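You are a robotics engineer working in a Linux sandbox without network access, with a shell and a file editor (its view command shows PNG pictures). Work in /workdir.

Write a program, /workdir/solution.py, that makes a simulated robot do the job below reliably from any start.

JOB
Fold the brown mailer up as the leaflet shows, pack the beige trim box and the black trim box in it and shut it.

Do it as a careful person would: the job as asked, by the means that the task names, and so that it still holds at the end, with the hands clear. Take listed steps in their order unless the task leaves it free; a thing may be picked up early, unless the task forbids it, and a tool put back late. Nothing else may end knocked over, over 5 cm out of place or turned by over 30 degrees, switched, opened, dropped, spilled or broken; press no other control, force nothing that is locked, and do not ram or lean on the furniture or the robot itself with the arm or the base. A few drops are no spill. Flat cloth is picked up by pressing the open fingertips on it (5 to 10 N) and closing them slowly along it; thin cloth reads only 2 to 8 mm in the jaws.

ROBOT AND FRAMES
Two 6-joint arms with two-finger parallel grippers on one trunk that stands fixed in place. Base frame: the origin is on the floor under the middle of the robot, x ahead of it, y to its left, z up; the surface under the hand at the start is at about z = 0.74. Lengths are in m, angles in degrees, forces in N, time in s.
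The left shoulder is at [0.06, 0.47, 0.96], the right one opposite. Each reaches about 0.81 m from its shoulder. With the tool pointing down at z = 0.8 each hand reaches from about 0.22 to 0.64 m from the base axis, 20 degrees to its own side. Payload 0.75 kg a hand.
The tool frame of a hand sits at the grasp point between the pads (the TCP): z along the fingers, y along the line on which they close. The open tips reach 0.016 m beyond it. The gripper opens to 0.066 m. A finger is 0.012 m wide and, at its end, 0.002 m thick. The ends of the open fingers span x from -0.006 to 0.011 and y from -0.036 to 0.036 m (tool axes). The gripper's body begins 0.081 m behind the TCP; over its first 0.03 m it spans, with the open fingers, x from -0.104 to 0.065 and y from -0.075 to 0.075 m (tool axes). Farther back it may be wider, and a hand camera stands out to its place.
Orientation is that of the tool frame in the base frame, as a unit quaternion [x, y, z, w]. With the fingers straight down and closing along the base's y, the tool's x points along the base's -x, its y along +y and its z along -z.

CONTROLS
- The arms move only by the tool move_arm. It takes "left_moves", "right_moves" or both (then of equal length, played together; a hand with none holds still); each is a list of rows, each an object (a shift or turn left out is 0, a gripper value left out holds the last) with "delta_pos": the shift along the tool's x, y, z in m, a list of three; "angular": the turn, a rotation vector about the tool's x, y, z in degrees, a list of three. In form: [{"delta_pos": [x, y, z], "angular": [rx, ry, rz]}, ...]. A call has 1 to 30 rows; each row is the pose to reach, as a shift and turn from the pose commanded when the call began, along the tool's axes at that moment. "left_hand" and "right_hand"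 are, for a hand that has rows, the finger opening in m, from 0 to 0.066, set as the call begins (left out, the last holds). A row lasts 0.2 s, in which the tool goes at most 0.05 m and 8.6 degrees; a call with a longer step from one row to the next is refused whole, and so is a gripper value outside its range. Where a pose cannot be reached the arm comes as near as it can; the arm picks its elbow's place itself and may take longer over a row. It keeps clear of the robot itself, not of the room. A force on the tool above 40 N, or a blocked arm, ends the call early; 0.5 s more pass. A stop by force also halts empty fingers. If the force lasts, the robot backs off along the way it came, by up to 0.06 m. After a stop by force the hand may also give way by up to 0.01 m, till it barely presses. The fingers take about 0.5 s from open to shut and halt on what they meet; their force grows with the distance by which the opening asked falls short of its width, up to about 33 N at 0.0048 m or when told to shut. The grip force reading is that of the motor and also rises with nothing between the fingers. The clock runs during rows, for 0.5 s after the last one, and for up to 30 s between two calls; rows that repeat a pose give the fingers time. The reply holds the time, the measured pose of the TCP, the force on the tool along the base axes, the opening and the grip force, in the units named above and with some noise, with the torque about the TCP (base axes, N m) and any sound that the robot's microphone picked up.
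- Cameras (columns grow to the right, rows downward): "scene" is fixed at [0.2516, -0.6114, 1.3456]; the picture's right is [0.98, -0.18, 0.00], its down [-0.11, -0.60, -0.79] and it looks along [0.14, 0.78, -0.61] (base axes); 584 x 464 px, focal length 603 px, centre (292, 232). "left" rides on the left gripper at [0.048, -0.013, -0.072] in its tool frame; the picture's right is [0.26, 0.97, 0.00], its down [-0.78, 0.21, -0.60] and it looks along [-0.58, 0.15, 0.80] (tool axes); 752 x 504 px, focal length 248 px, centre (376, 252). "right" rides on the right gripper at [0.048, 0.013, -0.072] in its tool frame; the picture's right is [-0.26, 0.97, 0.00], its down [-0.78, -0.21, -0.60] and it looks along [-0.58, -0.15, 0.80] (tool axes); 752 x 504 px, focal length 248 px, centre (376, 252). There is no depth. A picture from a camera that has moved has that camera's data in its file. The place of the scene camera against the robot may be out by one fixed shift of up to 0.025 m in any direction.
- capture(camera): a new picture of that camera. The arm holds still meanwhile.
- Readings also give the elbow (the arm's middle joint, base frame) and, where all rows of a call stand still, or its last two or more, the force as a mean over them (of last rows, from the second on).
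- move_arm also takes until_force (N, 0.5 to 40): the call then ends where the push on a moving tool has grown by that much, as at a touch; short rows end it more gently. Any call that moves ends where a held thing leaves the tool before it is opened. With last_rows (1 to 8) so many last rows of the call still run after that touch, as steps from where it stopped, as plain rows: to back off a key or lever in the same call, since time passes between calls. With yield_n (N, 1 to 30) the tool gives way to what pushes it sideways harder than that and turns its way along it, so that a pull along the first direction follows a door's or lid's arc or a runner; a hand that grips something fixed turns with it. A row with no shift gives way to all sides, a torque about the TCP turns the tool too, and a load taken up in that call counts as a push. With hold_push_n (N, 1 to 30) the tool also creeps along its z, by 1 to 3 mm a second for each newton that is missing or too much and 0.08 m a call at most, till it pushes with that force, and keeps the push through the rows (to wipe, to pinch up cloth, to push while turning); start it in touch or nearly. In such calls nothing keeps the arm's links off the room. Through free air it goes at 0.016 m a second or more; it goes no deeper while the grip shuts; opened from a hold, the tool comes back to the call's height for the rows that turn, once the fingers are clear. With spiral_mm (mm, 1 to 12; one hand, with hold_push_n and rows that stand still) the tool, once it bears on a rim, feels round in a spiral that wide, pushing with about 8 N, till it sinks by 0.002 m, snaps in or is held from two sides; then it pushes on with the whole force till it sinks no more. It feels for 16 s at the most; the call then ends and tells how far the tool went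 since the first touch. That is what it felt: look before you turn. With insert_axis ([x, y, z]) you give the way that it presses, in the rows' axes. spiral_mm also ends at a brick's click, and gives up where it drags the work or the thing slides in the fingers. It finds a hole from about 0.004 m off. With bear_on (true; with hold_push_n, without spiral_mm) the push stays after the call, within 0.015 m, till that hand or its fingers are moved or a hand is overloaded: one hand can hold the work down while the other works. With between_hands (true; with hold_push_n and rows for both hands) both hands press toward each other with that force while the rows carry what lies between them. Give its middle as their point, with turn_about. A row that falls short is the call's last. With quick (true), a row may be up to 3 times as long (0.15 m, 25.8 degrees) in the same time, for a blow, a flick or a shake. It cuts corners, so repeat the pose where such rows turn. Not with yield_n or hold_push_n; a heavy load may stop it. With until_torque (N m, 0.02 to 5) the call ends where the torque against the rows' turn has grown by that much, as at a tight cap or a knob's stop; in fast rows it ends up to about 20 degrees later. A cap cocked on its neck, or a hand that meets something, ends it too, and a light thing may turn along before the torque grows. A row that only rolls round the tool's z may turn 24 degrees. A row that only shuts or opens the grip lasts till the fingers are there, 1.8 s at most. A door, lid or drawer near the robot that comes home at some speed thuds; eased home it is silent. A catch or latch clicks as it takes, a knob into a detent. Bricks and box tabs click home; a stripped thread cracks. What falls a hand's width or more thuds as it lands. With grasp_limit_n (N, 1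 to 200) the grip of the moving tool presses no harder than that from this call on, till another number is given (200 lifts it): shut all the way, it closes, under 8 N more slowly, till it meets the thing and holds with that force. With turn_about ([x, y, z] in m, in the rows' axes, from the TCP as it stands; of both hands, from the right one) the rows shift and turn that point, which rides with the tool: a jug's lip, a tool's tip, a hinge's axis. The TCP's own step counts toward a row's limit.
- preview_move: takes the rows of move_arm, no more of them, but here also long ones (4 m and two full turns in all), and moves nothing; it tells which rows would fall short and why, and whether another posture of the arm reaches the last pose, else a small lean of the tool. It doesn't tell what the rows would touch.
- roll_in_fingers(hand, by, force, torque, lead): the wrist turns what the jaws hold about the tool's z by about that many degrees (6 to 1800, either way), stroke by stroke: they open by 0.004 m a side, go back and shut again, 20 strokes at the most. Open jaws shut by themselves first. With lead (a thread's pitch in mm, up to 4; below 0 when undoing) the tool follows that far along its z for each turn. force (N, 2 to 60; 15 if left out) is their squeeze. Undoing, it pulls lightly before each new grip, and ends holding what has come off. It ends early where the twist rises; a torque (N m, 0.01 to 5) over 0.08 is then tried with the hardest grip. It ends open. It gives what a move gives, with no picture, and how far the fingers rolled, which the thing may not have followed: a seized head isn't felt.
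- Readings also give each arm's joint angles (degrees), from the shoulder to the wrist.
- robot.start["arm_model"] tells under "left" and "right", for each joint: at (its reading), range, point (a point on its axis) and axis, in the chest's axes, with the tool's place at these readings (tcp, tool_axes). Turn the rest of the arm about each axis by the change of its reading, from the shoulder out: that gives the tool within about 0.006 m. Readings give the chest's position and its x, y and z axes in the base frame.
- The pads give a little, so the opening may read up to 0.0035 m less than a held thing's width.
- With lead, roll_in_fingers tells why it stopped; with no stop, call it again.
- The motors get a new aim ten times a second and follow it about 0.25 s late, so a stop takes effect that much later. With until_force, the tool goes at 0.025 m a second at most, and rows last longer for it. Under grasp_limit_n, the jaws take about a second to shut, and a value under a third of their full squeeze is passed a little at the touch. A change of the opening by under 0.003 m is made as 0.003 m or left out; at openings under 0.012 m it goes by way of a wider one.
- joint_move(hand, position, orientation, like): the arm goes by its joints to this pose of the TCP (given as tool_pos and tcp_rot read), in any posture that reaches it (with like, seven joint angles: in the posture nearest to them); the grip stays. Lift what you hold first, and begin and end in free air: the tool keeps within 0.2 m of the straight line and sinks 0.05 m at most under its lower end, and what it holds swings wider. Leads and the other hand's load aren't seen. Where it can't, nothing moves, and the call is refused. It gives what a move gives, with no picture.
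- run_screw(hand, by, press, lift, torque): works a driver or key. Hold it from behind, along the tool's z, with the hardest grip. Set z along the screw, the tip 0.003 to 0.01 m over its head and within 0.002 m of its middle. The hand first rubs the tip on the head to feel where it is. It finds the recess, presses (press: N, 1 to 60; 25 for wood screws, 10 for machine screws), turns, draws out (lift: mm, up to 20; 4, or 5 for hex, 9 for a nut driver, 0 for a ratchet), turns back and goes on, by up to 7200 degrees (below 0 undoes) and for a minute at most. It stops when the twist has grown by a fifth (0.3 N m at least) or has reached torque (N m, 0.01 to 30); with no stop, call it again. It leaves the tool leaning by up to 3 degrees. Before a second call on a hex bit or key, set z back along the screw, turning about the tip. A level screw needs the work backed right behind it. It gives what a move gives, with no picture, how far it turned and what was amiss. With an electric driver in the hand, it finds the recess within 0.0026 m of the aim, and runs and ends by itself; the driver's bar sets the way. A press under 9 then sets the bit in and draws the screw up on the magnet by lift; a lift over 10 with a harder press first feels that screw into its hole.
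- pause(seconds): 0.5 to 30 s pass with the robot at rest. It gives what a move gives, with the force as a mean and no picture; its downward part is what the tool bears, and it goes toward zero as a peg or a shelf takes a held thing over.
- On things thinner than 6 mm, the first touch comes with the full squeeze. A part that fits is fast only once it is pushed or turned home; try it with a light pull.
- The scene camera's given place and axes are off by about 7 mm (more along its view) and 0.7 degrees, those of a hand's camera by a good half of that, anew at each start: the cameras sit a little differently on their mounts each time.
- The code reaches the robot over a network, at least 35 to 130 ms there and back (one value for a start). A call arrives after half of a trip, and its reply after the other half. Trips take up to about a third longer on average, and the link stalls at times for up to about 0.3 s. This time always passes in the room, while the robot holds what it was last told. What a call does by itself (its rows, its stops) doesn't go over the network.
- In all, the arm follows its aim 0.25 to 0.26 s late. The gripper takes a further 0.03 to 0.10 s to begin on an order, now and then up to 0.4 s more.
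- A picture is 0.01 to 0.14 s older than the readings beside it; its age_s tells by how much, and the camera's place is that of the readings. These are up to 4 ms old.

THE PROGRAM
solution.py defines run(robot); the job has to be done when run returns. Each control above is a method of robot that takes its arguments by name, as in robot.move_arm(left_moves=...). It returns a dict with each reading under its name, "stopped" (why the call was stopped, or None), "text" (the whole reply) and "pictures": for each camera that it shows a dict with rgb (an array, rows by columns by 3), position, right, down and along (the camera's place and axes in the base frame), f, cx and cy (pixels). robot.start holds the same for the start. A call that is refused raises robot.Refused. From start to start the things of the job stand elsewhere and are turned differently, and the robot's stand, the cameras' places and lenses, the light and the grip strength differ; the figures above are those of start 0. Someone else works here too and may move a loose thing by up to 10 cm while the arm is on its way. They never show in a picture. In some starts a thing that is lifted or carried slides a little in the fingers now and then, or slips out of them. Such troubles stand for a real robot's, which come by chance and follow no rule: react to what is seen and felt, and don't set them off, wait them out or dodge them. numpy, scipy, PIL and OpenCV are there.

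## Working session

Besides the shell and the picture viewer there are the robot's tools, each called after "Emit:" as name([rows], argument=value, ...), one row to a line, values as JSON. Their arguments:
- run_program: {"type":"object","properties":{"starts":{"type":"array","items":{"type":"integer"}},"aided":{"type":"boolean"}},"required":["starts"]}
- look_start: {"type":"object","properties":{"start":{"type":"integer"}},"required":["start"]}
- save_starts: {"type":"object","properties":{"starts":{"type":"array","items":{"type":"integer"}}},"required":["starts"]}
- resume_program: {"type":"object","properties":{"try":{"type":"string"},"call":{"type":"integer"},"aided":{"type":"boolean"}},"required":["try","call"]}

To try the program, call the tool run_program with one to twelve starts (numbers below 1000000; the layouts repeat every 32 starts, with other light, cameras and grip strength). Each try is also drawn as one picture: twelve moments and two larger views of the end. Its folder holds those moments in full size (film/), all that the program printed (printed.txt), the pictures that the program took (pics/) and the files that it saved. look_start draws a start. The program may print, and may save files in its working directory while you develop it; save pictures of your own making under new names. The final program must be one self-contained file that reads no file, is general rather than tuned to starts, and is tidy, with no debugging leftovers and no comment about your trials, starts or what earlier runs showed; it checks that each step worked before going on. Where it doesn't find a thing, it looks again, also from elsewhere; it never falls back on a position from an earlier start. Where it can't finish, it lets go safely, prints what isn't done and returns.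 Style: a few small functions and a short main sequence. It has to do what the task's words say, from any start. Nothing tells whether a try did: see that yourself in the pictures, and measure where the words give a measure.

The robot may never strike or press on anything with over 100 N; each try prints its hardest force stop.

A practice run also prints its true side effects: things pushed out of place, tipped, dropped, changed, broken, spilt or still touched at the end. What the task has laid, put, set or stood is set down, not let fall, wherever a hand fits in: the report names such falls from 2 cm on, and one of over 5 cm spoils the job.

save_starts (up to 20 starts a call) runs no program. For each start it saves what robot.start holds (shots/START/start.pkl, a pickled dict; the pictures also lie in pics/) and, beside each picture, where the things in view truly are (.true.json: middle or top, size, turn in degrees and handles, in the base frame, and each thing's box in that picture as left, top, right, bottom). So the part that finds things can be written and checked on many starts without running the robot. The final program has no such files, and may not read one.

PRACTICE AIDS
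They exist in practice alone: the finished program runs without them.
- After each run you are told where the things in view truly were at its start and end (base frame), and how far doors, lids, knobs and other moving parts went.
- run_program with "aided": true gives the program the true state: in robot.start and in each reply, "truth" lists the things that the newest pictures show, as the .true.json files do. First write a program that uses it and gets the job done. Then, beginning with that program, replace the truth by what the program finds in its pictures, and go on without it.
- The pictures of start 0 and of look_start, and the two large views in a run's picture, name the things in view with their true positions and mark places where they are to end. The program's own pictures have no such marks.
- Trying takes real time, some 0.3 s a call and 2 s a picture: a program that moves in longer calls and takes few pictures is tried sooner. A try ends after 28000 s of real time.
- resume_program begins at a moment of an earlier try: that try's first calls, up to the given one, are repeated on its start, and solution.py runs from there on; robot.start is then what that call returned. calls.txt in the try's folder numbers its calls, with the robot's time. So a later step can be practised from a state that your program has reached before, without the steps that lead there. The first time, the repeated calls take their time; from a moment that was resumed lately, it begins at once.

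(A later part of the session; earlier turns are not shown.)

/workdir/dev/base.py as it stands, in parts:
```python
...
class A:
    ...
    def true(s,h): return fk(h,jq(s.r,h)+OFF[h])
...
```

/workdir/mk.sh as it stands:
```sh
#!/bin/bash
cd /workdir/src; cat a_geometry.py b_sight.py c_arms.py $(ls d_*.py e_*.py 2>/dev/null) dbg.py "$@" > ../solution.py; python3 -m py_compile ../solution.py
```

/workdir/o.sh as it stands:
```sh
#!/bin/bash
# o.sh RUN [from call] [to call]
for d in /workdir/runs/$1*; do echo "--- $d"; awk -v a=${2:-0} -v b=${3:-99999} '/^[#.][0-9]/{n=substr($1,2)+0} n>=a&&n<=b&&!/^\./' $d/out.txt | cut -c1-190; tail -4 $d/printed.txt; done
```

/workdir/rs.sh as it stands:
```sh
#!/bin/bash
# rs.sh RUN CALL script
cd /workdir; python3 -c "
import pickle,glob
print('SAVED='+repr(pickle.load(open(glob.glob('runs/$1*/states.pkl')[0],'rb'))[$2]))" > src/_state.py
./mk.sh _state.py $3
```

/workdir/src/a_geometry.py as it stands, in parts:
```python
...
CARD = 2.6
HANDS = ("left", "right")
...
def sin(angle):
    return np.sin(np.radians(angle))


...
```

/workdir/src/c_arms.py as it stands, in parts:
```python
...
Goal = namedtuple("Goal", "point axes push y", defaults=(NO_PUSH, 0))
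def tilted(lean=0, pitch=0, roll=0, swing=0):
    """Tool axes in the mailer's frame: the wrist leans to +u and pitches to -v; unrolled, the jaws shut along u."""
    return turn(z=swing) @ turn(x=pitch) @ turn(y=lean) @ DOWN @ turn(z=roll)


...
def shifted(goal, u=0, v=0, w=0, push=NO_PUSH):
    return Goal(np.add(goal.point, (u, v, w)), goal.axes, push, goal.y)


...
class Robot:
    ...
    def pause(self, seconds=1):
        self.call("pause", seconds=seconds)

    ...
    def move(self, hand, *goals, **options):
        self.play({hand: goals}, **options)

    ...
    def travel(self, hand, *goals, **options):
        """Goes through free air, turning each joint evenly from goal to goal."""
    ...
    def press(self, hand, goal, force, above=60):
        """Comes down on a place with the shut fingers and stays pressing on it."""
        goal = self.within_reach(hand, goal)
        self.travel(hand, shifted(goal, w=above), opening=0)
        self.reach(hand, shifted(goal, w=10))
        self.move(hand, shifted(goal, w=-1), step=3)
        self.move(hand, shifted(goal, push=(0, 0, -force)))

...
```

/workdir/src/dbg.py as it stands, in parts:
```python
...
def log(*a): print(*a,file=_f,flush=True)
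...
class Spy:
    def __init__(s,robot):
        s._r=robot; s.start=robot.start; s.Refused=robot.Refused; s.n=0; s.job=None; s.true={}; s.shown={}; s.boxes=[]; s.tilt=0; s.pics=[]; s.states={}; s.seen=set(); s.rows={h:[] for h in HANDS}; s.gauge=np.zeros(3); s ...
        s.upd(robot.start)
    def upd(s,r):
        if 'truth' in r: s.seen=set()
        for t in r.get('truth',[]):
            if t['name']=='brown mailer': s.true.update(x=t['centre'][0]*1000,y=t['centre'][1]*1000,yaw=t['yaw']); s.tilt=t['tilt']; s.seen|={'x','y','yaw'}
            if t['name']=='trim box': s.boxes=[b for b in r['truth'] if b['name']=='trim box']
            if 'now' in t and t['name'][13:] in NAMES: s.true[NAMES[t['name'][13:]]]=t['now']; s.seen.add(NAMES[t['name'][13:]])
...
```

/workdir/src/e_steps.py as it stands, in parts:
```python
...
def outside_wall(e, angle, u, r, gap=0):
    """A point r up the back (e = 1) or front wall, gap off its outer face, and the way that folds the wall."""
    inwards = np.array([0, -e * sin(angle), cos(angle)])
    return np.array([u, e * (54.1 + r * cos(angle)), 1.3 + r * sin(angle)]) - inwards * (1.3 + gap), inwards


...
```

Emit:
run_program(starts=[30], aided=true)

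```text
start 30: the program ran to its end; ended at 588 s after 256 calls; force stops 0; side effects: none; picture: runs/084_start30/film.png
truly, at the start (base frame, m): brown mailer middle [0.321, -0.024, 0.741], turned -93.0 degrees; trim box middle [0.307, -0.342, 0.75], turned -115.0 degrees; brown mailer inside top [0.325, -0.024, 0.743], turned -93.0 degrees; trim box middle [0.462, -0.269, 0.75], turned -169.0 degrees; brown mailer right inner wall middle [0.313, -0.213, 0.741], turned to 0.0 degrees (shut 90.0, open 0.0); brown mailer front wall middle [0.236, -0.02, 0.741], turned to 0.0 degrees (shut 90.0, open 0.0); brown mailer right wall top middle [0.315, -0.178, 0.741], turned to 0.0 degrees (shut 90.0, open 0.0); brown mailer left front ear middle [0.242, 0.089, 0.741], turned to -0.0 degrees (shut 90.0, open 0.0); brown mailer left outer wall middle [0.327, 0.096, 0.741], turned to -0.0 degrees (shut 90.0, open 0.0); brown mailer back wall middle [0.407, -0.027, 0.741], turned to -0.0 degrees (shut 90.0, open 0.0); brown mailer left wall top middle [0.328, 0.131, 0.741], turned to 0.0 degrees (shut 90.0, open 0.0); brown mailer right front ear middle [0.233, -0.128, 0.741], turned to -0.0 degrees (shut 90.0, open 0.0); brown mailer right outer wall middle [0.316, -0.143, 0.741], turned to -0.0 degrees (shut 90.0, open 0.0); brown mailer left back ear middle [0.41, 0.081, 0.741], turned to 0.0 degrees (shut 90.0, open 0.0); brown mailer left inner wall middle [0.33, 0.165, 0.741], turned to 0.0 degrees (shut 90.0, open 0.0); brown mailer right back ear middle [0.401, -0.136, 0.741], turned to 0.0 degrees (shut 90.0, open 0.0)
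truly, at the end (base frame, m): brown mailer middle [0.365, 0.068, 0.741], turned -88.0 degrees; trim box middle [0.307, -0.342, 0.75], turned -115.0 degrees; brown mailer inside top [0.369, 0.068, 0.743], turned -88.0 degrees; trim box middle [0.462, -0.269, 0.75], turned -169.0 degrees; brown mailer right front ear middle [0.323, -0.019, 0.779], turned to 89.0 degrees (shut 90.0, open 0.0); brown mailer left inner wall middle [0.358, 0.256, 0.751], turned to 17.4 degrees (shut 90.0, open 0.0); brown mailer left lid wing middle [0.463, 0.172, 0.847], turned to -1.0 degrees (shut 90.0, open 0.0); brown mailer right lid wing middle [0.464, -0.028, 0.849], turned to 14.7 degrees (shut 90.0, open 0.0); brown mailer right inner wall middle [0.371, -0.12, 0.75], turned to 13.9 degrees (shut 90.0, open 0.0); brown mailer left front ear middle [0.317, 0.15, 0.779], turned to 93.9 degrees (shut 90.0, open 0.0); brown mailer left wall top middle [0.359, 0.223, 0.742], turned to 0.8 degrees (shut 90.0, open 0.0); brown mailer right wall top middle [0.37, -0.087, 0.742], turned to 1.1 degrees (shut 90.0, open 0.0); brown mailer left back ear middle [0.406, 0.157, 0.779], turned to 84.7 degrees (shut 90.0, open 0.0); brown mailer right back ear middle [0.42, -0.033, 0.775], turned to 41.5 degrees (shut 90.0, open 0.0); brown mailer right outer wall middle [0.369, -0.052, 0.742], turned to 0.0 degrees (shut 90.0, open 0.0); brown mailer left outer wall middle [0.36, 0.188, 0.742], turned to 0.1 degrees (shut 90.0, open 0.0)
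truly, parts that move: brown mailer right inner wall turns from 90 (shut) to 0 (open) degrees: 0 at the start, 0 to 35.9 on the way, 13.9 at the end; brown mailer front wall turns from 90 (shut) to 0 (open) degrees: 0 at the start, 0 to 148 on the way, 65.3 at the end; brown mailer right wall top turns from 90 (shut) to 0 (open) degrees: 0 at the start, -0.1 to 1.4 on the way, 1.1 at the end; brown mailer left front ear turns from 90 (shut) to 0 (open) degrees: -0 at the start, -31.7 to 172 on the way, 93.9 at the end; brown mailer left outer wall turns from 90 (shut) to 0 (open) degrees: -0 at the start, -0.1 to 0.1 on the way, 0.1 at the end; brown mailer back wall turns from 90 (shut) to 0 (open) degrees: -0 at the start, -0 to 141.8 on the way, 65.4 at the end; brown mailer left wall top turns from 90 (shut) to 0 (open) degrees: 0 at the start, -0.1 to 0.9 on the way, 0.8 at the end; brown mailer right front ear turns from 90 (shut) to 0 (open) degrees: -0 at the start, -31.3 to 172 on the way, 89 at the end
```

```bash
cd /workdir; ./o.sh 084
```

```text
--- /workdir/runs/084_start30
#3 come_forward r (201 214 257) e(1 -1 -3) F(5 -3 -3) x=321 y=-24 yaw=-93
calibration [12, 12] p90 1.9 gauge (4.2 -4.7 0.3) (-0.8 -0.3 0.0 3.8 -1.6 3.4 -1.7 -1.6 0.9) (1.2 0.4 -0.2 -5.7 0.1 -1.9 0.7 -2.9 -1.2)
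#92 look share 0.99 n 684 (325 -29 -93) err (-0.2 -0.1 0.0) 
== 92 <lambda> x=321 y=-24 yaw=-93
#103 drag<do l (-262 39 4) e(-1 0 1) F(5 6 0) x=347 y=71 yaw=-90
#103 drag<do r (41 58 3) e(2 2 0) F(8 -5 9) 
#111 look share 1.00 n 731 (352 67 -90) err (0.4 -0.1 -0.8) 
== 111 drag(array([350.,  70., -90.]),) x=347 y=72 yaw=-89
#114 prick_up r (171 2 2) e(-1 2 2) F(6 -4 4) y=74
#115 prick_up r (171 3 1) e(-2 3 -1) F(-8 6 22) 
#117 prick_up r (157 2 1) e(-1 2 -1) F(7 -2 25) g58.0 innerR=36
#119 prick_up r (157 0 7) e(-2 0 2) F(-5 4 -4) innerR=14
#120 prick_up r (159 1 48) e(1 1 0) F(-7 5 -3) 
#124 prick_up l (-173 0 3) e(0 0 3) F(-3 -2 10) x=350
#125 prick_up l (-173 -1 3) e(0 -1 1) F(-1 1 28) 
#127 prick_up l (-159 0 3) e(-1 0 1) F(-8 -5 28) g58.3 innerL=41
#129 prick_up l (-157 1 7) e(0 1 2) F(-1 -1 -4) y=71 innerL=17
#130 prick_up l (-159 -1 48) e(-1 -1 0) F(5 5 -4) 
#134 prick_up l (-87 -78 3) e(1 2 3) F(-5 -5 7) 
#135 prick_up l (-88 -79 3) e(0 1 1) F(6 3 19) g65.0 
#136 jaws<prick_up l (-88 -78 3) e(0 2 1) F(-1 0 20) g60.7 y=73
#137 prick_up l (-74 -78 3) e(1 2 0) F(-6 -1 21) g55.8 fearL=46
#139 prick_up l (-73 -78 7) e(2 2 2) F(0 1 -4) g64.8 x=352 y=71 fearL=21
#140 prick_up l (-75 -79 49) e(0 1 1) F(7 5 -3) g64.8 
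#145 prick_up l (-88 85 3) e(1 3 3) F(-6 -7 5) g64.8 
#146 prick_up l (-88 85 4) e(0 3 2) F(5 7 19) g64.0 
#148 prick_up l (-74 86 4) e(1 4 1) F(-5 -3 20) g55.0 bearL=45
#150 prick_up l (-75 84 8) e(0 2 3) F(2 1 -5) g64.8 bearL=19
#151 prick_up l (-76 85 50) e(-1 3 3) F(7 9 -3) g64.8 
#156 look share 0.99 n 719 (356 65 -89) err (0.1 -0.5 -0.3) 
== 156 <lambda> x=352 y=70 yaw=-89 innerR=14 fearL=21 bearL=19 innerL=17
#164 slip_under<lift_back l (-110 94 4) e(0 -1 -1) F(-2 -6 4) g64.8 
#165 slip_under<lift_back l (-82 99 2) e(-8 3 -5) F(-8 -2 -8) back=7 bearL=30
#166 lift_back<do l (-80 58 42) e(-5 8 1) F(-1 9 3) back=90 bearL=21 lid=-4
#168 lift_back<do l (-165 85 30) e(0 1 0) F(1 5 -6) g64.8 back=41
#169 lift<lift_back r (10 -8 103) e(0 1 3) F(-3 2 -5) y=69 lid=-1
#175 look share 0.95 n 687 (357 63 -89) err (0.5 -1.1 -0.6) 
== 175 lift_back x=352 y=69 yaw=-89 innerR=14 fearL=21 back=41 bearL=21 innerL=17
#183 slip_under<fold_front l (-109 -94 6) e(1 1 1) F(-3 -3 4) g64.8  | rail/innerL:0
#184 slip_under<fold_front l (-79 -99 3) e(-5 -3 -4) F(-9 -5 -12) x=350 y=66 yaw=-87 front=8 fearL=32
#185 fold_front<do l (-79 -65 38) e(-7 -2 -7) F(-4 -6 -10) front=90 fearL=36
#186 fold_front<do l (-27 -97 15) e(-7 -3 -4) F(-10 -7 4) y=64 front=80 fearL=30
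#187 fold_front<do l (-21 -20 26) e(-1 -4 3) F(-15 -15 21) g64.0 x=360 yaw=-92 front=145 fearL=-20 back=40 fearR=-19
#188 pause front=148 fearL=-32 fearR=-31
#189 fold_front<do l (-60 -84 90) e(0 1 0) F(5 4 -4) g64.8 front=82 fearL=-6 fearR=-12
#196 look share 0.96 n 765 (364 57 -92) err (0.2 -0.9 -0.1) 
== 196 fold_front x=360 y=63 yaw=-92 innerR=14 front=82 fearL=-6 back=40 fearR=-12 bearL=21 innerL=17
#202 fold_back<do l (-33 -20 156) e(-1 2 2) F(0 3 2) back=114 outerR=2 lid=9 tilt=2
#203 fold_back<do l (-24 -36 120) e(1 4 2) F(-5 -5 2) back=125
#204 fold_back<do l (-16 22 38) e(4 8 16) F(4 7 9) back=140 outerR=-0 bearL=-6 bearR=-6 lid=2 tilt=0
#205 pause back=142 bearL=-13 bearR=-12
#206 fold_back<do l (-170 134 177) e(0 1 2) F(2 10 -3) back=79 bearL=-3 bearR=-1
#213 look share 0.95 n 717 (364 59 -92) err (0.3 -0.1 -0.8) 
== 213 fold_back x=360 y=64 yaw=-91 innerR=14 front=82 fearL=-6 back=79 fearR=-12 bearL=-3 innerL=17
#214 travel<press l (-120 -16 181) e(0 0 1) q(-4 34 -33)(25 49 176) 
#215 travel<press l (-29 2 113) e(-1 2 0) q(-4 34 85)(9 40 176) 
#216 reach<press l (-29 0 11) e(-1 0 -2) F(0 2 4) q(-4 18 175)(-3 29 176) 
#217 reach<press l (-27 -1 12) e(1 -1 0) F(-5 -2 -2) q(-4 18 176)(-4 18 176) 
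#218 press<hold_base l (-26 1 6) e(2 1 4) F(-4 0 8) q(-4 17 175)(-3 18 176) 
#219 press<hold_base l (-26 1 6) e(2 1 3) F(2 4 25) q(-4 17 176)(-4 17 176) 
#221 fold_ear<fold_ears r (80 83 34) e(27 42 8) F(18 -3 12) x=364 y=67 yaw=-88 back=68 bearR=59 lid=7 wingR=34 | rail/wingR:2
#223 fold_ear<fold_ears r (165 30 76) e(0 0 1) F(-4 6 -5) back=79 bearR=42 wingR=15
#224 travel<fold_ear r (141 -108 33) e(1 -2 -1) lid=1 | trunk:4
#225 fold_ear<fold_ears r (51 -44 25) e(-2 -5 0) F(3 -2 5) front=67 fearR=172
#227 fold_ear<fold_ears r (165 -30 76) e(0 0 1) F(-4 4 -5) fearR=94
#229 lift<fold_ears l (-30 6 117) e(-1 3 2) F(-1 -1 -5) q(-4 17 175)(-3 34 176) 
#230 travel<park l (-143 -25 194) e(0 0 0) q(-3 34 -38)(26 49 172) 
#235 look share 0.92 n 575 (369 63 -88) err (0.4 -0.7 -0.3) 
== 235 fold_ears('right',) x=364 y=68 yaw=-88 innerR=14 front=66 fearL=-6 back=79 fearR=94 bearL=-3 innerL=17 bearR=42 wingR=15
#239 press<hold_base r (25 1 5) e(-3 1 3) F(5 -4 6) y=70
#242 fold_ear<fold_ears l (-55 44 26) e(-2 3 0) F(-4 -7 4) back=65 bearL=156
#244 fold_ear<fold_ears l (-165 30 75) e(0 0 0) F(2 5 -6) bearL=85
#245 travel<fold_ear l (-146 -108 21) e(-1 -1 -1)  | trunk:6
#246 fold_ear<fold_ears l (-52 -50 28) e(1 -3 -1) F(-1 4 3) fearL=172 fearR=89
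#248 fold_ear<fold_ears l (-165 -30 75) e(0 0 0) F(3 4 -6) fearL=94
#250 lift<fold_ears r (26 2 116) e(1 1 1) F(0 1 -4) y=68
#256 look share 0.96 n 650 (369 63 -88) err (-0.4 0.2 -0.5) 
== 256 fold_ears('left',) x=365 y=68 yaw=-88 innerR=14 front=65 fearL=94 back=65 fearR=89 bearL=85 innerL=17 bearR=42 wingR=15
== 256 end x=365 y=68 yaw=-88 innerR=14 front=65 fearL=94 back=65 fearR=89 bearL=85 innerL=17 bearR=42 wingR=15
```

```bash
cd /workdir; cat > src/x2.py <<'EOF'
def main(job):
    job.press('right',Goal((146,0,CARD),tilted(30,0,90)),22)
    def push(a,dwell=0):
        r=SPY.true['front']; out=a<r; ax=tilted(-50 if not out else -25)
        def at(t,g=1): p,n=outside_wall(-1,t,-25,48,g+5*sin(t)*(not out)); return Goal(p if not out else outside_wall(-1,t,-25,52,-g-8)[0],ax)
        s=r+(25 if out else -25)
        job.travel('left',shifted(at(s),-30,0,70),opening=0); job.move('left',at(s)); job.move('left',*[at(t) for t in np.linspace(s,a,6)],step=6); m=SPY.true['front']
        if dwell: job.pause(dwell)
        job.move('left',*[at(t) for t in np.linspace(a,s if out else min(s+25,70),5)],shifted(at(s),-30,0,70)); job.pause(1); log('@@ from',r,'to',m,'rest',SPY.true['front'],'dwell',dwell)
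    for a in (72,62,50,100,115,130,60,130,145): push(a)
    push(145,20)
EOF
./rs.sh 084 196 x2.py
```

```text
(no output)
```

Emit:
resume_program(try="084_start30", call=196, aided=true)

```text
start 30: the program crashed; ended at 402 s after 0 calls; force stops 0; side effects: none; picture: runs/085_start30/film.png
truly, at the start (base frame, m): brown mailer middle [0.321, -0.024, 0.741], turned -93.0 degrees; trim box middle [0.307, -0.342, 0.75], turned -115.0 degrees; brown mailer inside top [0.325, -0.024, 0.743], turned -93.0 degrees; trim box middle [0.462, -0.269, 0.75], turned -169.0 degrees; brown mailer right inner wall middle [0.313, -0.213, 0.741], turned to 0.0 degrees (shut 90.0, open 0.0); brown mailer front wall middle [0.236, -0.02, 0.741], turned to 0.0 degrees (shut 90.0, open 0.0); brown mailer right wall top middle [0.315, -0.178, 0.741], turned to 0.0 degrees (shut 90.0, open 0.0); brown mailer left front ear middle [0.242, 0.089, 0.741], turned to -0.0 degrees (shut 90.0, open 0.0); brown mailer left outer wall middle [0.327, 0.096, 0.741], turned to -0.0 degrees (shut 90.0, open 0.0); brown mailer back wall middle [0.407, -0.027, 0.741], turned to -0.0 degrees (shut 90.0, open 0.0); brown mailer left wall top middle [0.328, 0.131, 0.741], turned to 0.0 degrees (shut 90.0, open 0.0); brown mailer right front ear middle [0.233, -0.128, 0.741], turned to -0.0 degrees (shut 90.0, open 0.0); brown mailer right outer wall middle [0.316, -0.143, 0.741], turned to -0.0 degrees (shut 90.0, open 0.0); brown mailer left back ear middle [0.41, 0.081, 0.741], turned to 0.0 degrees (shut 90.0, open 0.0); brown mailer left inner wall middle [0.33, 0.165, 0.741], turned to 0.0 degrees (shut 90.0, open 0.0); brown mailer right back ear middle [0.401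, -0.136, 0.741], turned to 0.0 degrees (shut 90.0, open 0.0)
truly, at the end (base frame, m): brown mailer middle [0.36, 0.063, 0.742], turned -92.0 degrees; trim box middle [0.307, -0.342, 0.75], turned -115.0 degrees; brown mailer inside top [0.364, 0.063, 0.743], turned -92.0 degrees; trim box middle [0.462, -0.269, 0.75], turned -169.0 degrees; brown mailer right front ear middle [0.294, -0.044, 0.771], turned to -12.2 degrees (shut 90.0, open 0.0); brown mailer left front ear middle [0.302, 0.173, 0.771], turned to -6.3 degrees (shut 90.0, open 0.0); brown mailer right inner wall middle [0.355, -0.125, 0.75], turned to 13.9 degrees (shut 90.0, open 0.0); brown mailer left inner wall middle [0.365, 0.25, 0.751], turned to 17.4 degrees (shut 90.0, open 0.0); brown mailer right wall top middle [0.356, -0.092, 0.742], turned to 1.0 degrees (shut 90.0, open 0.0); brown mailer left wall top middle [0.364, 0.217, 0.742], turned to 0.9 degrees (shut 90.0, open 0.0); brown mailer right outer wall middle [0.357, -0.057, 0.742], turned to 0.3 degrees (shut 90.0, open 0.0); leather swatch middle [0.273, 0.44, 0.758], turned -90.0 degrees; brown mailer left outer wall middle [0.363, 0.183, 0.742], turned to 0.0 degrees (shut 90.0, open 0.0); leather swatch middle [0.351, 0.44, 0.758], turned -90.0 degrees; brown mailer right back ear middle [0.434, -0.048, 0.761], turned to 0.0 degrees (shut 90.0, open 0.0); brown mailer left back ear middle [0.435, 0.168, 0.767], turned to 20.6 degrees (shut 90.0, open 0.0)
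truly, parts that move: brown mailer right inner wall turns from 90 (shut) to 0 (open) degrees: 0 at the start, 0 to 35.9 on the way, 13.9 at the end; brown mailer front wall turns from 90 (shut) to 0 (open) degrees: 0 at the start, 0 to 148 on the way, 81.8 at the end; brown mailer right wall top turns from 90 (shut) to 0 (open) degrees: 0 at the start, -0.1 to 1 on the way, 1 at the end; brown mailer left front ear turns from 90 (shut) to 0 (open) degrees: -0 at the start, -31.7 to 45.9 on the way, -6.3 at the end; brown mailer left outer wall turns from 90 (shut) to 0 (open) degrees: -0 at the start, -0.1 to 0.1 on the way, 0 at the end; brown mailer back wall turns from 90 (shut) to 0 (open) degrees: -0 at the start, -0 to 89.5 on the way, 39.5 at the end; brown mailer left wall top turns from 90 (shut) to 0 (open) degrees: 0 at the start, -0.1 to 0.9 on the way, 0.9 at the end; brown mailer right front ear turns from 90 (shut) to 0 (open) degrees: -0 at the start, -31.3 to -0 on the way, -12.2 at the end
Traceback (most recent call last):
  File "solution.py", line 972, in run
    SPY=Spy(robot); job=Job(SPY); SPY.load(job)
                        ~~~^^^^^
  File "solution.py", line 607, in __init__
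    super().__init__(robot)
    ~~~~~~~~~~~~~~~~^^^^^^^
  File "solution.py", line 481, in __init__
    self.arms = {hand: Arm(hand, robot.start) for hand in HANDS}
                       ~~~^^^^^^^^^^^^^^^^^^^
  File "solution.py", line 406, in __init__
    self.mount = np.linalg.inv(self.read_tool()) @ camera_of(start["pictures"][hand])
                                                             ~~~~~~~~~~~~~~~~~^^^^^^
KeyError: 'left'
```

```bash
cd /workdir; grep -E "@@|MISS" runs/085*/out.txt; tail -3 runs/085*/printed.txt
```

```text
    self.mount = np.linalg.inv(self.read_tool()) @ camera_of(start["pictures"][hand])
                                                             ~~~~~~~~~~~~~~~~~^^^^^^
KeyError: 'left'
```

```bash
cd /workdir; python3 - <<'EOF'
s=open('src/dbg.py').read()
s=s.replace("""        s.upd(robot.start)
""","""        s.upd(robot.start)
        if 'SAVED' in globals(): s.start=dict(s.start,pictures={h:dict(right=[1,0,0],down=[0,1,0],along=[0,0,1],position=[0,0,0]) for h in HANDS})
""",1)
open('src/dbg.py','w').write(s)
EOF
./rs.sh 084 196 x2.py; ls runs | tail -2
```

```text
084_start30
085_start30
```

Emit:
resume_program(try="084_start30", call=196, aided=true)

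```text
start 30: the program ran to its end; ended at 449 s after 23 calls; force stops 1, the hardest at 40 N; side effects: ml box right side is still touched; ml box front is still touched; picture: runs/086_start30/film.png
truly, at the start (base frame, m): brown mailer middle [0.321, -0.024, 0.741], turned -93.0 degrees; trim box middle [0.307, -0.342, 0.75], turned -115.0 degrees; brown mailer inside top [0.325, -0.024, 0.743], turned -93.0 degrees; trim box middle [0.462, -0.269, 0.75], turned -169.0 degrees; brown mailer right inner wall middle [0.313, -0.213, 0.741], turned to 0.0 degrees (shut 90.0, open 0.0); brown mailer front wall middle [0.236, -0.02, 0.741], turned to 0.0 degrees (shut 90.0, open 0.0); brown mailer right wall top middle [0.315, -0.178, 0.741], turned to 0.0 degrees (shut 90.0, open 0.0); brown mailer left front ear middle [0.242, 0.089, 0.741], turned to -0.0 degrees (shut 90.0, open 0.0); brown mailer left outer wall middle [0.327, 0.096, 0.741], turned to -0.0 degrees (shut 90.0, open 0.0); brown mailer back wall middle [0.407, -0.027, 0.741], turned to -0.0 degrees (shut 90.0, open 0.0); brown mailer left wall top middle [0.328, 0.131, 0.741], turned to 0.0 degrees (shut 90.0, open 0.0); brown mailer right front ear middle [0.233, -0.128, 0.741], turned to -0.0 degrees (shut 90.0, open 0.0); brown mailer right outer wall middle [0.316, -0.143, 0.741], turned to -0.0 degrees (shut 90.0, open 0.0); brown mailer left back ear middle [0.41, 0.081, 0.741], turned to 0.0 degrees (shut 90.0, open 0.0); brown mailer left inner wall middle [0.33, 0.165, 0.741], turned to 0.0 degrees (shut 90.0, open 0.0); brown mailer right back ear middle [0.401, -0.136, 0.741], turned to 0.0 degrees (shut 90.0, open 0.0)
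truly, at the end (base frame, m): brown mailer middle [0.365, 0.064, 0.742], turned -93.0 degrees; trim box middle [0.307, -0.342, 0.75], turned -115.0 degrees; brown mailer inside top [0.369, 0.064, 0.743], turned -93.0 degrees; trim box middle [0.462, -0.269, 0.75], turned -169.0 degrees; brown mailer right wall top middle [0.357, -0.091, 0.742], turned to 1.0 degrees (shut 90.0, open 0.0); brown mailer right inner wall middle [0.355, -0.124, 0.75], turned to 13.9 degrees (shut 90.0, open 0.0); brown mailer right outer wall middle [0.359, -0.056, 0.741], turned to -0.0 degrees (shut 90.0, open 0.0); brown mailer front wall middle [0.298, 0.067, 0.77], turned to 64.4 degrees (shut 90.0, open 0.0); brown mailer left front ear middle [0.302, 0.176, 0.768], turned to -6.3 degrees (shut 90.0, open 0.0); brown mailer right front ear middle [0.289, -0.041, 0.767], turned to -8.7 degrees (shut 90.0, open 0.0); brown mailer right back ear middle [0.437, -0.049, 0.761], turned to 0.0 degrees (shut 90.0, open 0.0); brown mailer left outer wall middle [0.372, 0.184, 0.742], turned to 0.1 degrees (shut 90.0, open 0.0); brown mailer left wall top middle [0.374, 0.218, 0.742], turned to 0.9 degrees (shut 90.0, open 0.0); brown mailer right lid wing middle [0.504, -0.044, 0.814], turned to 0.0 degrees (shut 90.0, open 0.0); brown mailer back wall middle [0.444, 0.06, 0.762], turned to 39.3 degrees (shut 90.0, open 0.0); brown mailer left inner wall middle [0.375, 0.251, 0.752], turned to 17.4 degrees (shut 90.0, open 0.0)
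truly, parts that move: brown mailer right inner wall turns from 90 (shut) to 0 (open) degrees: 0 at the start, 0 to 13.9 on the way, 13.9 at the end; brown mailer front wall turns from 90 (shut) to 0 (open) degrees: 0 at the start, 0 to 81.8 on the way, 64.4 at the end; brown mailer right wall top turns from 90 (shut) to 0 (open) degrees: 0 at the start, 0 to 1 on the way, 1 at the end; brown mailer left front ear turns from 90 (shut) to 0 (open) degrees: -0 at the start, -6.3 to -0 on the way, -6.3 at the end; brown mailer left outer wall turns from 90 (shut) to 0 (open) degrees: -0 at the start, -0 to 0.1 on the way, 0.1 at the end; brown mailer back wall turns from 90 (shut) to 0 (open) degrees: -0 at the start, -0 to 39.5 on the way, 39.3 at the end; brown mailer left wall top turns from 90 (shut) to 0 (open) degrees: 0 at the start, 0 to 0.9 on the way, 0.9 at the end; brown mailer right front ear turns from 90 (shut) to 0 (open) degrees: -0 at the start, -12.2 to -0 on the way, -8.7 at the end
```

```bash
cd /workdir; d=$(ls -d runs/* | tail -1); echo $d; grep -E "@@|MISS" $d/out.txt; tail -3 $d/printed.txt
```

```text
runs/086_start30
@@ from 81.7 to 72.6 rest 72.5 dwell 0
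@@ from 72.5 to 64.2 rest 65.2 dwell 0
@@ from 65.2 to 53.3 rest 64.4 dwell 0
MISSED stopped in row 3 (left hand): the force on the tool passed its limit at 40 N (the readings are from after the stop); the commanded pose is now the measured one
```

```bash
cd /workdir; ls; ls src dev; wc -l src/*.py dev/seq.py dev/prim.py; cat src/a_geometry.py
```

```text
__pycache__
cal006.pkl
dev
fm.pkl
lib.py
mk.sh
mont.py
o.sh
old
pics
plot.py
rs.sh
runs
shots
solution.py
src
start0
t1.py
t2.py
t3.py
t4.py
t5.py
t6.py
dev:
_state.py
base.py
clear.py
e1.py
e10.py
e11.py
e12.py
e13.py
e14.py
e2.py
e3.py
e4.py
e5.py
e6.py
e7.py
e8.py
e9.py
kin0.py
model.py
prim.py
r.py
seq.py
trk0.py

src:
_state.py
a_geometry.py
b_sight.py
c_arms.py
d_job.py
dbg.py
e_steps.py
x1.py
x2.py
x_cal.py
x_cal2.py
x_srv.py
    1 src/_state.py
  177 src/a_geometry.py
  179 src/b_sight.py
  233 src/c_arms.py
  124 src/d_job.py
  124 src/dbg.py
  143 src/e_steps.py
    9 src/x1.py
   11 src/x2.py
   21 src/x_cal.py
   23 src/x_cal2.py
   12 src/x_srv.py
  238 dev/seq.py
   38 dev/prim.py
 1333 total
"""Folds the brown mailer, packs the two trim boxes in it and shuts it.

Lengths are in mm, angles in degrees and forces in N. The mailer's frame has its
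origin on the table under the middle of the base, u to the right, v towards the
lid and w up. A frame is a 4 x 4 matrix.
"""
from collections import namedtuple
from contextlib import suppress

import cv2
import numpy as np
from scipy.ndimage import map_coordinates
from scipy.optimize import differential_evolution, least_squares
from scipy.spatial.transform import Rotation

TABLE = 740.0
CARD = 2.6
HANDS = ("left", "right")
SIDE = {"left": -1, "right": 1}
OTHER = {"left": "right", "right": "left"}


class Missed(Exception):
    """A try at a step went wrong; it may be tried again."""


class Stuck(Exception):
    """The job cannot be finished."""


# ---------------------------------------------------------------- geometry

def cos(angle):
    return np.cos(np.radians(angle))


def sin(angle):
    return np.sin(np.radians(angle))


def turn(x=0, y=0, z=0):
    """The rotation matrix of a rotation vector."""
    return cv2.Rodrigues(np.radians([x, y, z]))[0]


def turn_of(axes):
    """The rotation vector of a rotation matrix."""
    return Rotation.from_matrix(axes).as_rotvec(degrees=True)


def frame(origin=(0, 0, 0), axes=np.eye(3)):
    result = np.eye(4)
    result[:3, :3], result[:3, 3] = axes, origin
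    return result


def nudge(twist):
    """The frame of a small shift and turn."""
    return frame(twist[:3], turn(*twist[3:]))


def on_table(x, y, yaw):
    return frame((x, y, TABLE), turn(z=yaw))


def place(where, points):
    return np.asarray(points, float) @ where[:3, :3].T + where[:3, 3]


def unit(vectors):
    return vectors / (np.linalg.norm(vectors, axis=-1, keepdims=True) + 1e-9)


# ---------------------------------------------------------------- the arms' kinematics

UPPER_ARM, FOREARM, HAND = np.array([59.55, 0, 300]), 300.0, 199.7


def shoulder(hand):
    return np.array([60.0, -470 * SIDE[hand], 960])


def chain(hand, joints):
    """The tool's frame, and a point on and the direction of each joint's axis."""
    s = SIDE[hand]
    swing = turn(z=s * joints[0])
    upper = swing @ turn(y=joints[1])
    fore = upper @ turn(y=joints[2])
    twist = fore @ turn(z=s * joints[3])
    bend = twist @ turn(y=joints[4])
    elbow = shoulder(hand) + upper @ UPPER_ARM
    wrist = elbow + fore[:, 2] * FOREARM
    tool = frame(wrist + bend[:, 2] * HAND, bend @ turn(z=s * joints[5]))
    points = [shoulder(hand)] * 2 + [elbow] + [wrist] * 3
    axes = [(0, 0, s), swing[:, 1], swing[:, 1], s * fore[:, 2], twist[:, 1], s * bend[:, 2]]
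    return tool, np.array(points), np.array(axes)


def joints_for(hand, tool):
    """The joint angles that give this tool frame, or None if it is out of reach."""
    s, upper = SIDE[hand], np.linalg.norm(UPPER_ARM)
    x, y, z = wrist = place(tool, (0, 0, -HAND)) - shoulder(hand)
    span = np.linalg.norm(wrist)
    if span >= upper + FOREARM:
        return None
    crank = np.arctan2(UPPER_ARM[0], UPPER_ARM[2])
    at_shoulder = np.arccos((upper ** 2 + span ** 2 - FOREARM ** 2) / (2 * upper * span))
    at_elbow = np.arccos((upper ** 2 + FOREARM ** 2 - span ** 2) / (2 * upper * FOREARM))
    q1, q2, q3 = np.degrees([np.arctan2(y, x), np.arctan2(np.hypot(x, y), z) - at_shoulder - crank,
                             np.pi - at_elbow + crank])
    m = (turn(z=q1) @ turn(y=q2 + q3)).T @ tool[:3, :3]
    q4, q5, q6 = np.degrees([np.arctan2(m[1, 2], m[0, 2]), np.arccos(min(m[2, 2], 1)), np.arctan2(m[2, 1], -m[2, 0])])
    return np.array([s * q1, q2, q3, s * q4, q5, s * q6])


# ---------------------------------------------------------------- the mailer

Panel = namedtuple("Panel", "parent outward crease outline")


def die_cut():
    """The panels of the flat blank; each hangs on its parent by a crease at that distance along outward."""
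    def across(half):
        return half + [(-u, v) for u, v in half[::-1]]

    def along(half):
        return half + [(u, -v) for u, v in half[::-1]]

    tuck = [(72.5, 221.7), (72.5, 257), (70.8, 265.3), (66, 272.4), (58.5, 277.3), (50, 279)]
    front = [(85, -54.1), (85, -116.5), (9.5, -116.5), (8.2, -111.7), (4.7, -108.3)]
    wing = [(77, 215), (130, 196), (130, 165), (122.5, 152.5), (112, 140.5), (101, 130), (89, 122.5), (77, 119)]
    ear = [(85, 115), (108, 114), (133.5, 99.5), (133.5, 61), (130, 57), (85, 57)]
    inner = [(158, 51.5), (217.5, 48), (217.5, 39), (221, 37), (221, 20), (217.5, 18)]
    panels = {"base": Panel(None, None, 0, across([(88.2, 54.1), (88.2, -54.1)])),
              "front": Panel("base", (0, -1), 54.1, across(front)),
              "back": Panel("base", (0, 1), 54.1, across([(85, 117.1), (85, 54.1)])),
              "lid": Panel("back", (0, 1), 117.1, across([(77, 221.7), (77, 117.1)])),
              "tuck": Panel("lid", (0, 1), 221.7, across(tuck))}
    for side, s in SIDE.items():
        for name, parent, crease, outline in (
                ("wing", "lid", 77, wing), ("back ear", "back", 85, ear),
                ("front ear", "front", 85, [(u, -v) for u, v in ear]),
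                ("outer", "base", 88.2, along([(88.2, 55), (151.3, 55)])),
                ("top", f"{side} outer", 151.3, along([(151.3, 51.5), (158, 51.5)])),
                ("inner", f"{side} top", 158, along(inner))):
            panels[f"{side} {name}"] = Panel(parent, (s, 0), crease, [(s * u, v) for u, v in outline])
    return panels


PANELS = die_cut()


def folded(angles):
    """Each panel's frame in the mailer's frame, with the creases at these angles."""
    frames = {"base": np.eye(4)}
    for name, panel in list(PANELS.items())[1:]:
        (u, v), angle = panel.outward, angles.get(name, 0)
        hinge, axes = np.array([u * panel.crease, v * panel.crease, CARD / 2]), turn(v * angle, -u * angle)
        frames[name] = frames[panel.parent] @ frame(hinge - axes @ hinge, axes)
    return frames


def rim_of(outline, spacing=4):
    """Points along an outline, and the way along it at each, so that the inside lies to the left."""
    corners = np.array(outline, np.float32)
    if cv2.contourArea(corners, oriented=True) < 0:
        corners = corners[::-1]
    points, ways = [], []
    for a, b in zip(corners, np.roll(corners, -1, axis=0)):
        count = int(np.linalg.norm(b - a) / spacing)
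        points += [(*(a + (b - a) * (i + 0.5) / count), CARD / 2) for i in range(count)]
        ways += [(*unit(b - a), 0)] * count
    return np.array(points), np.array(ways)


RIMS = {name: rim_of(panel.outline) for name, panel in PANELS.items()}
FACES = {name: np.array([[(u, v, w) for u, v in panel.outline] for w in (0, CARD)]) for name, panel in PANELS.items()}
```

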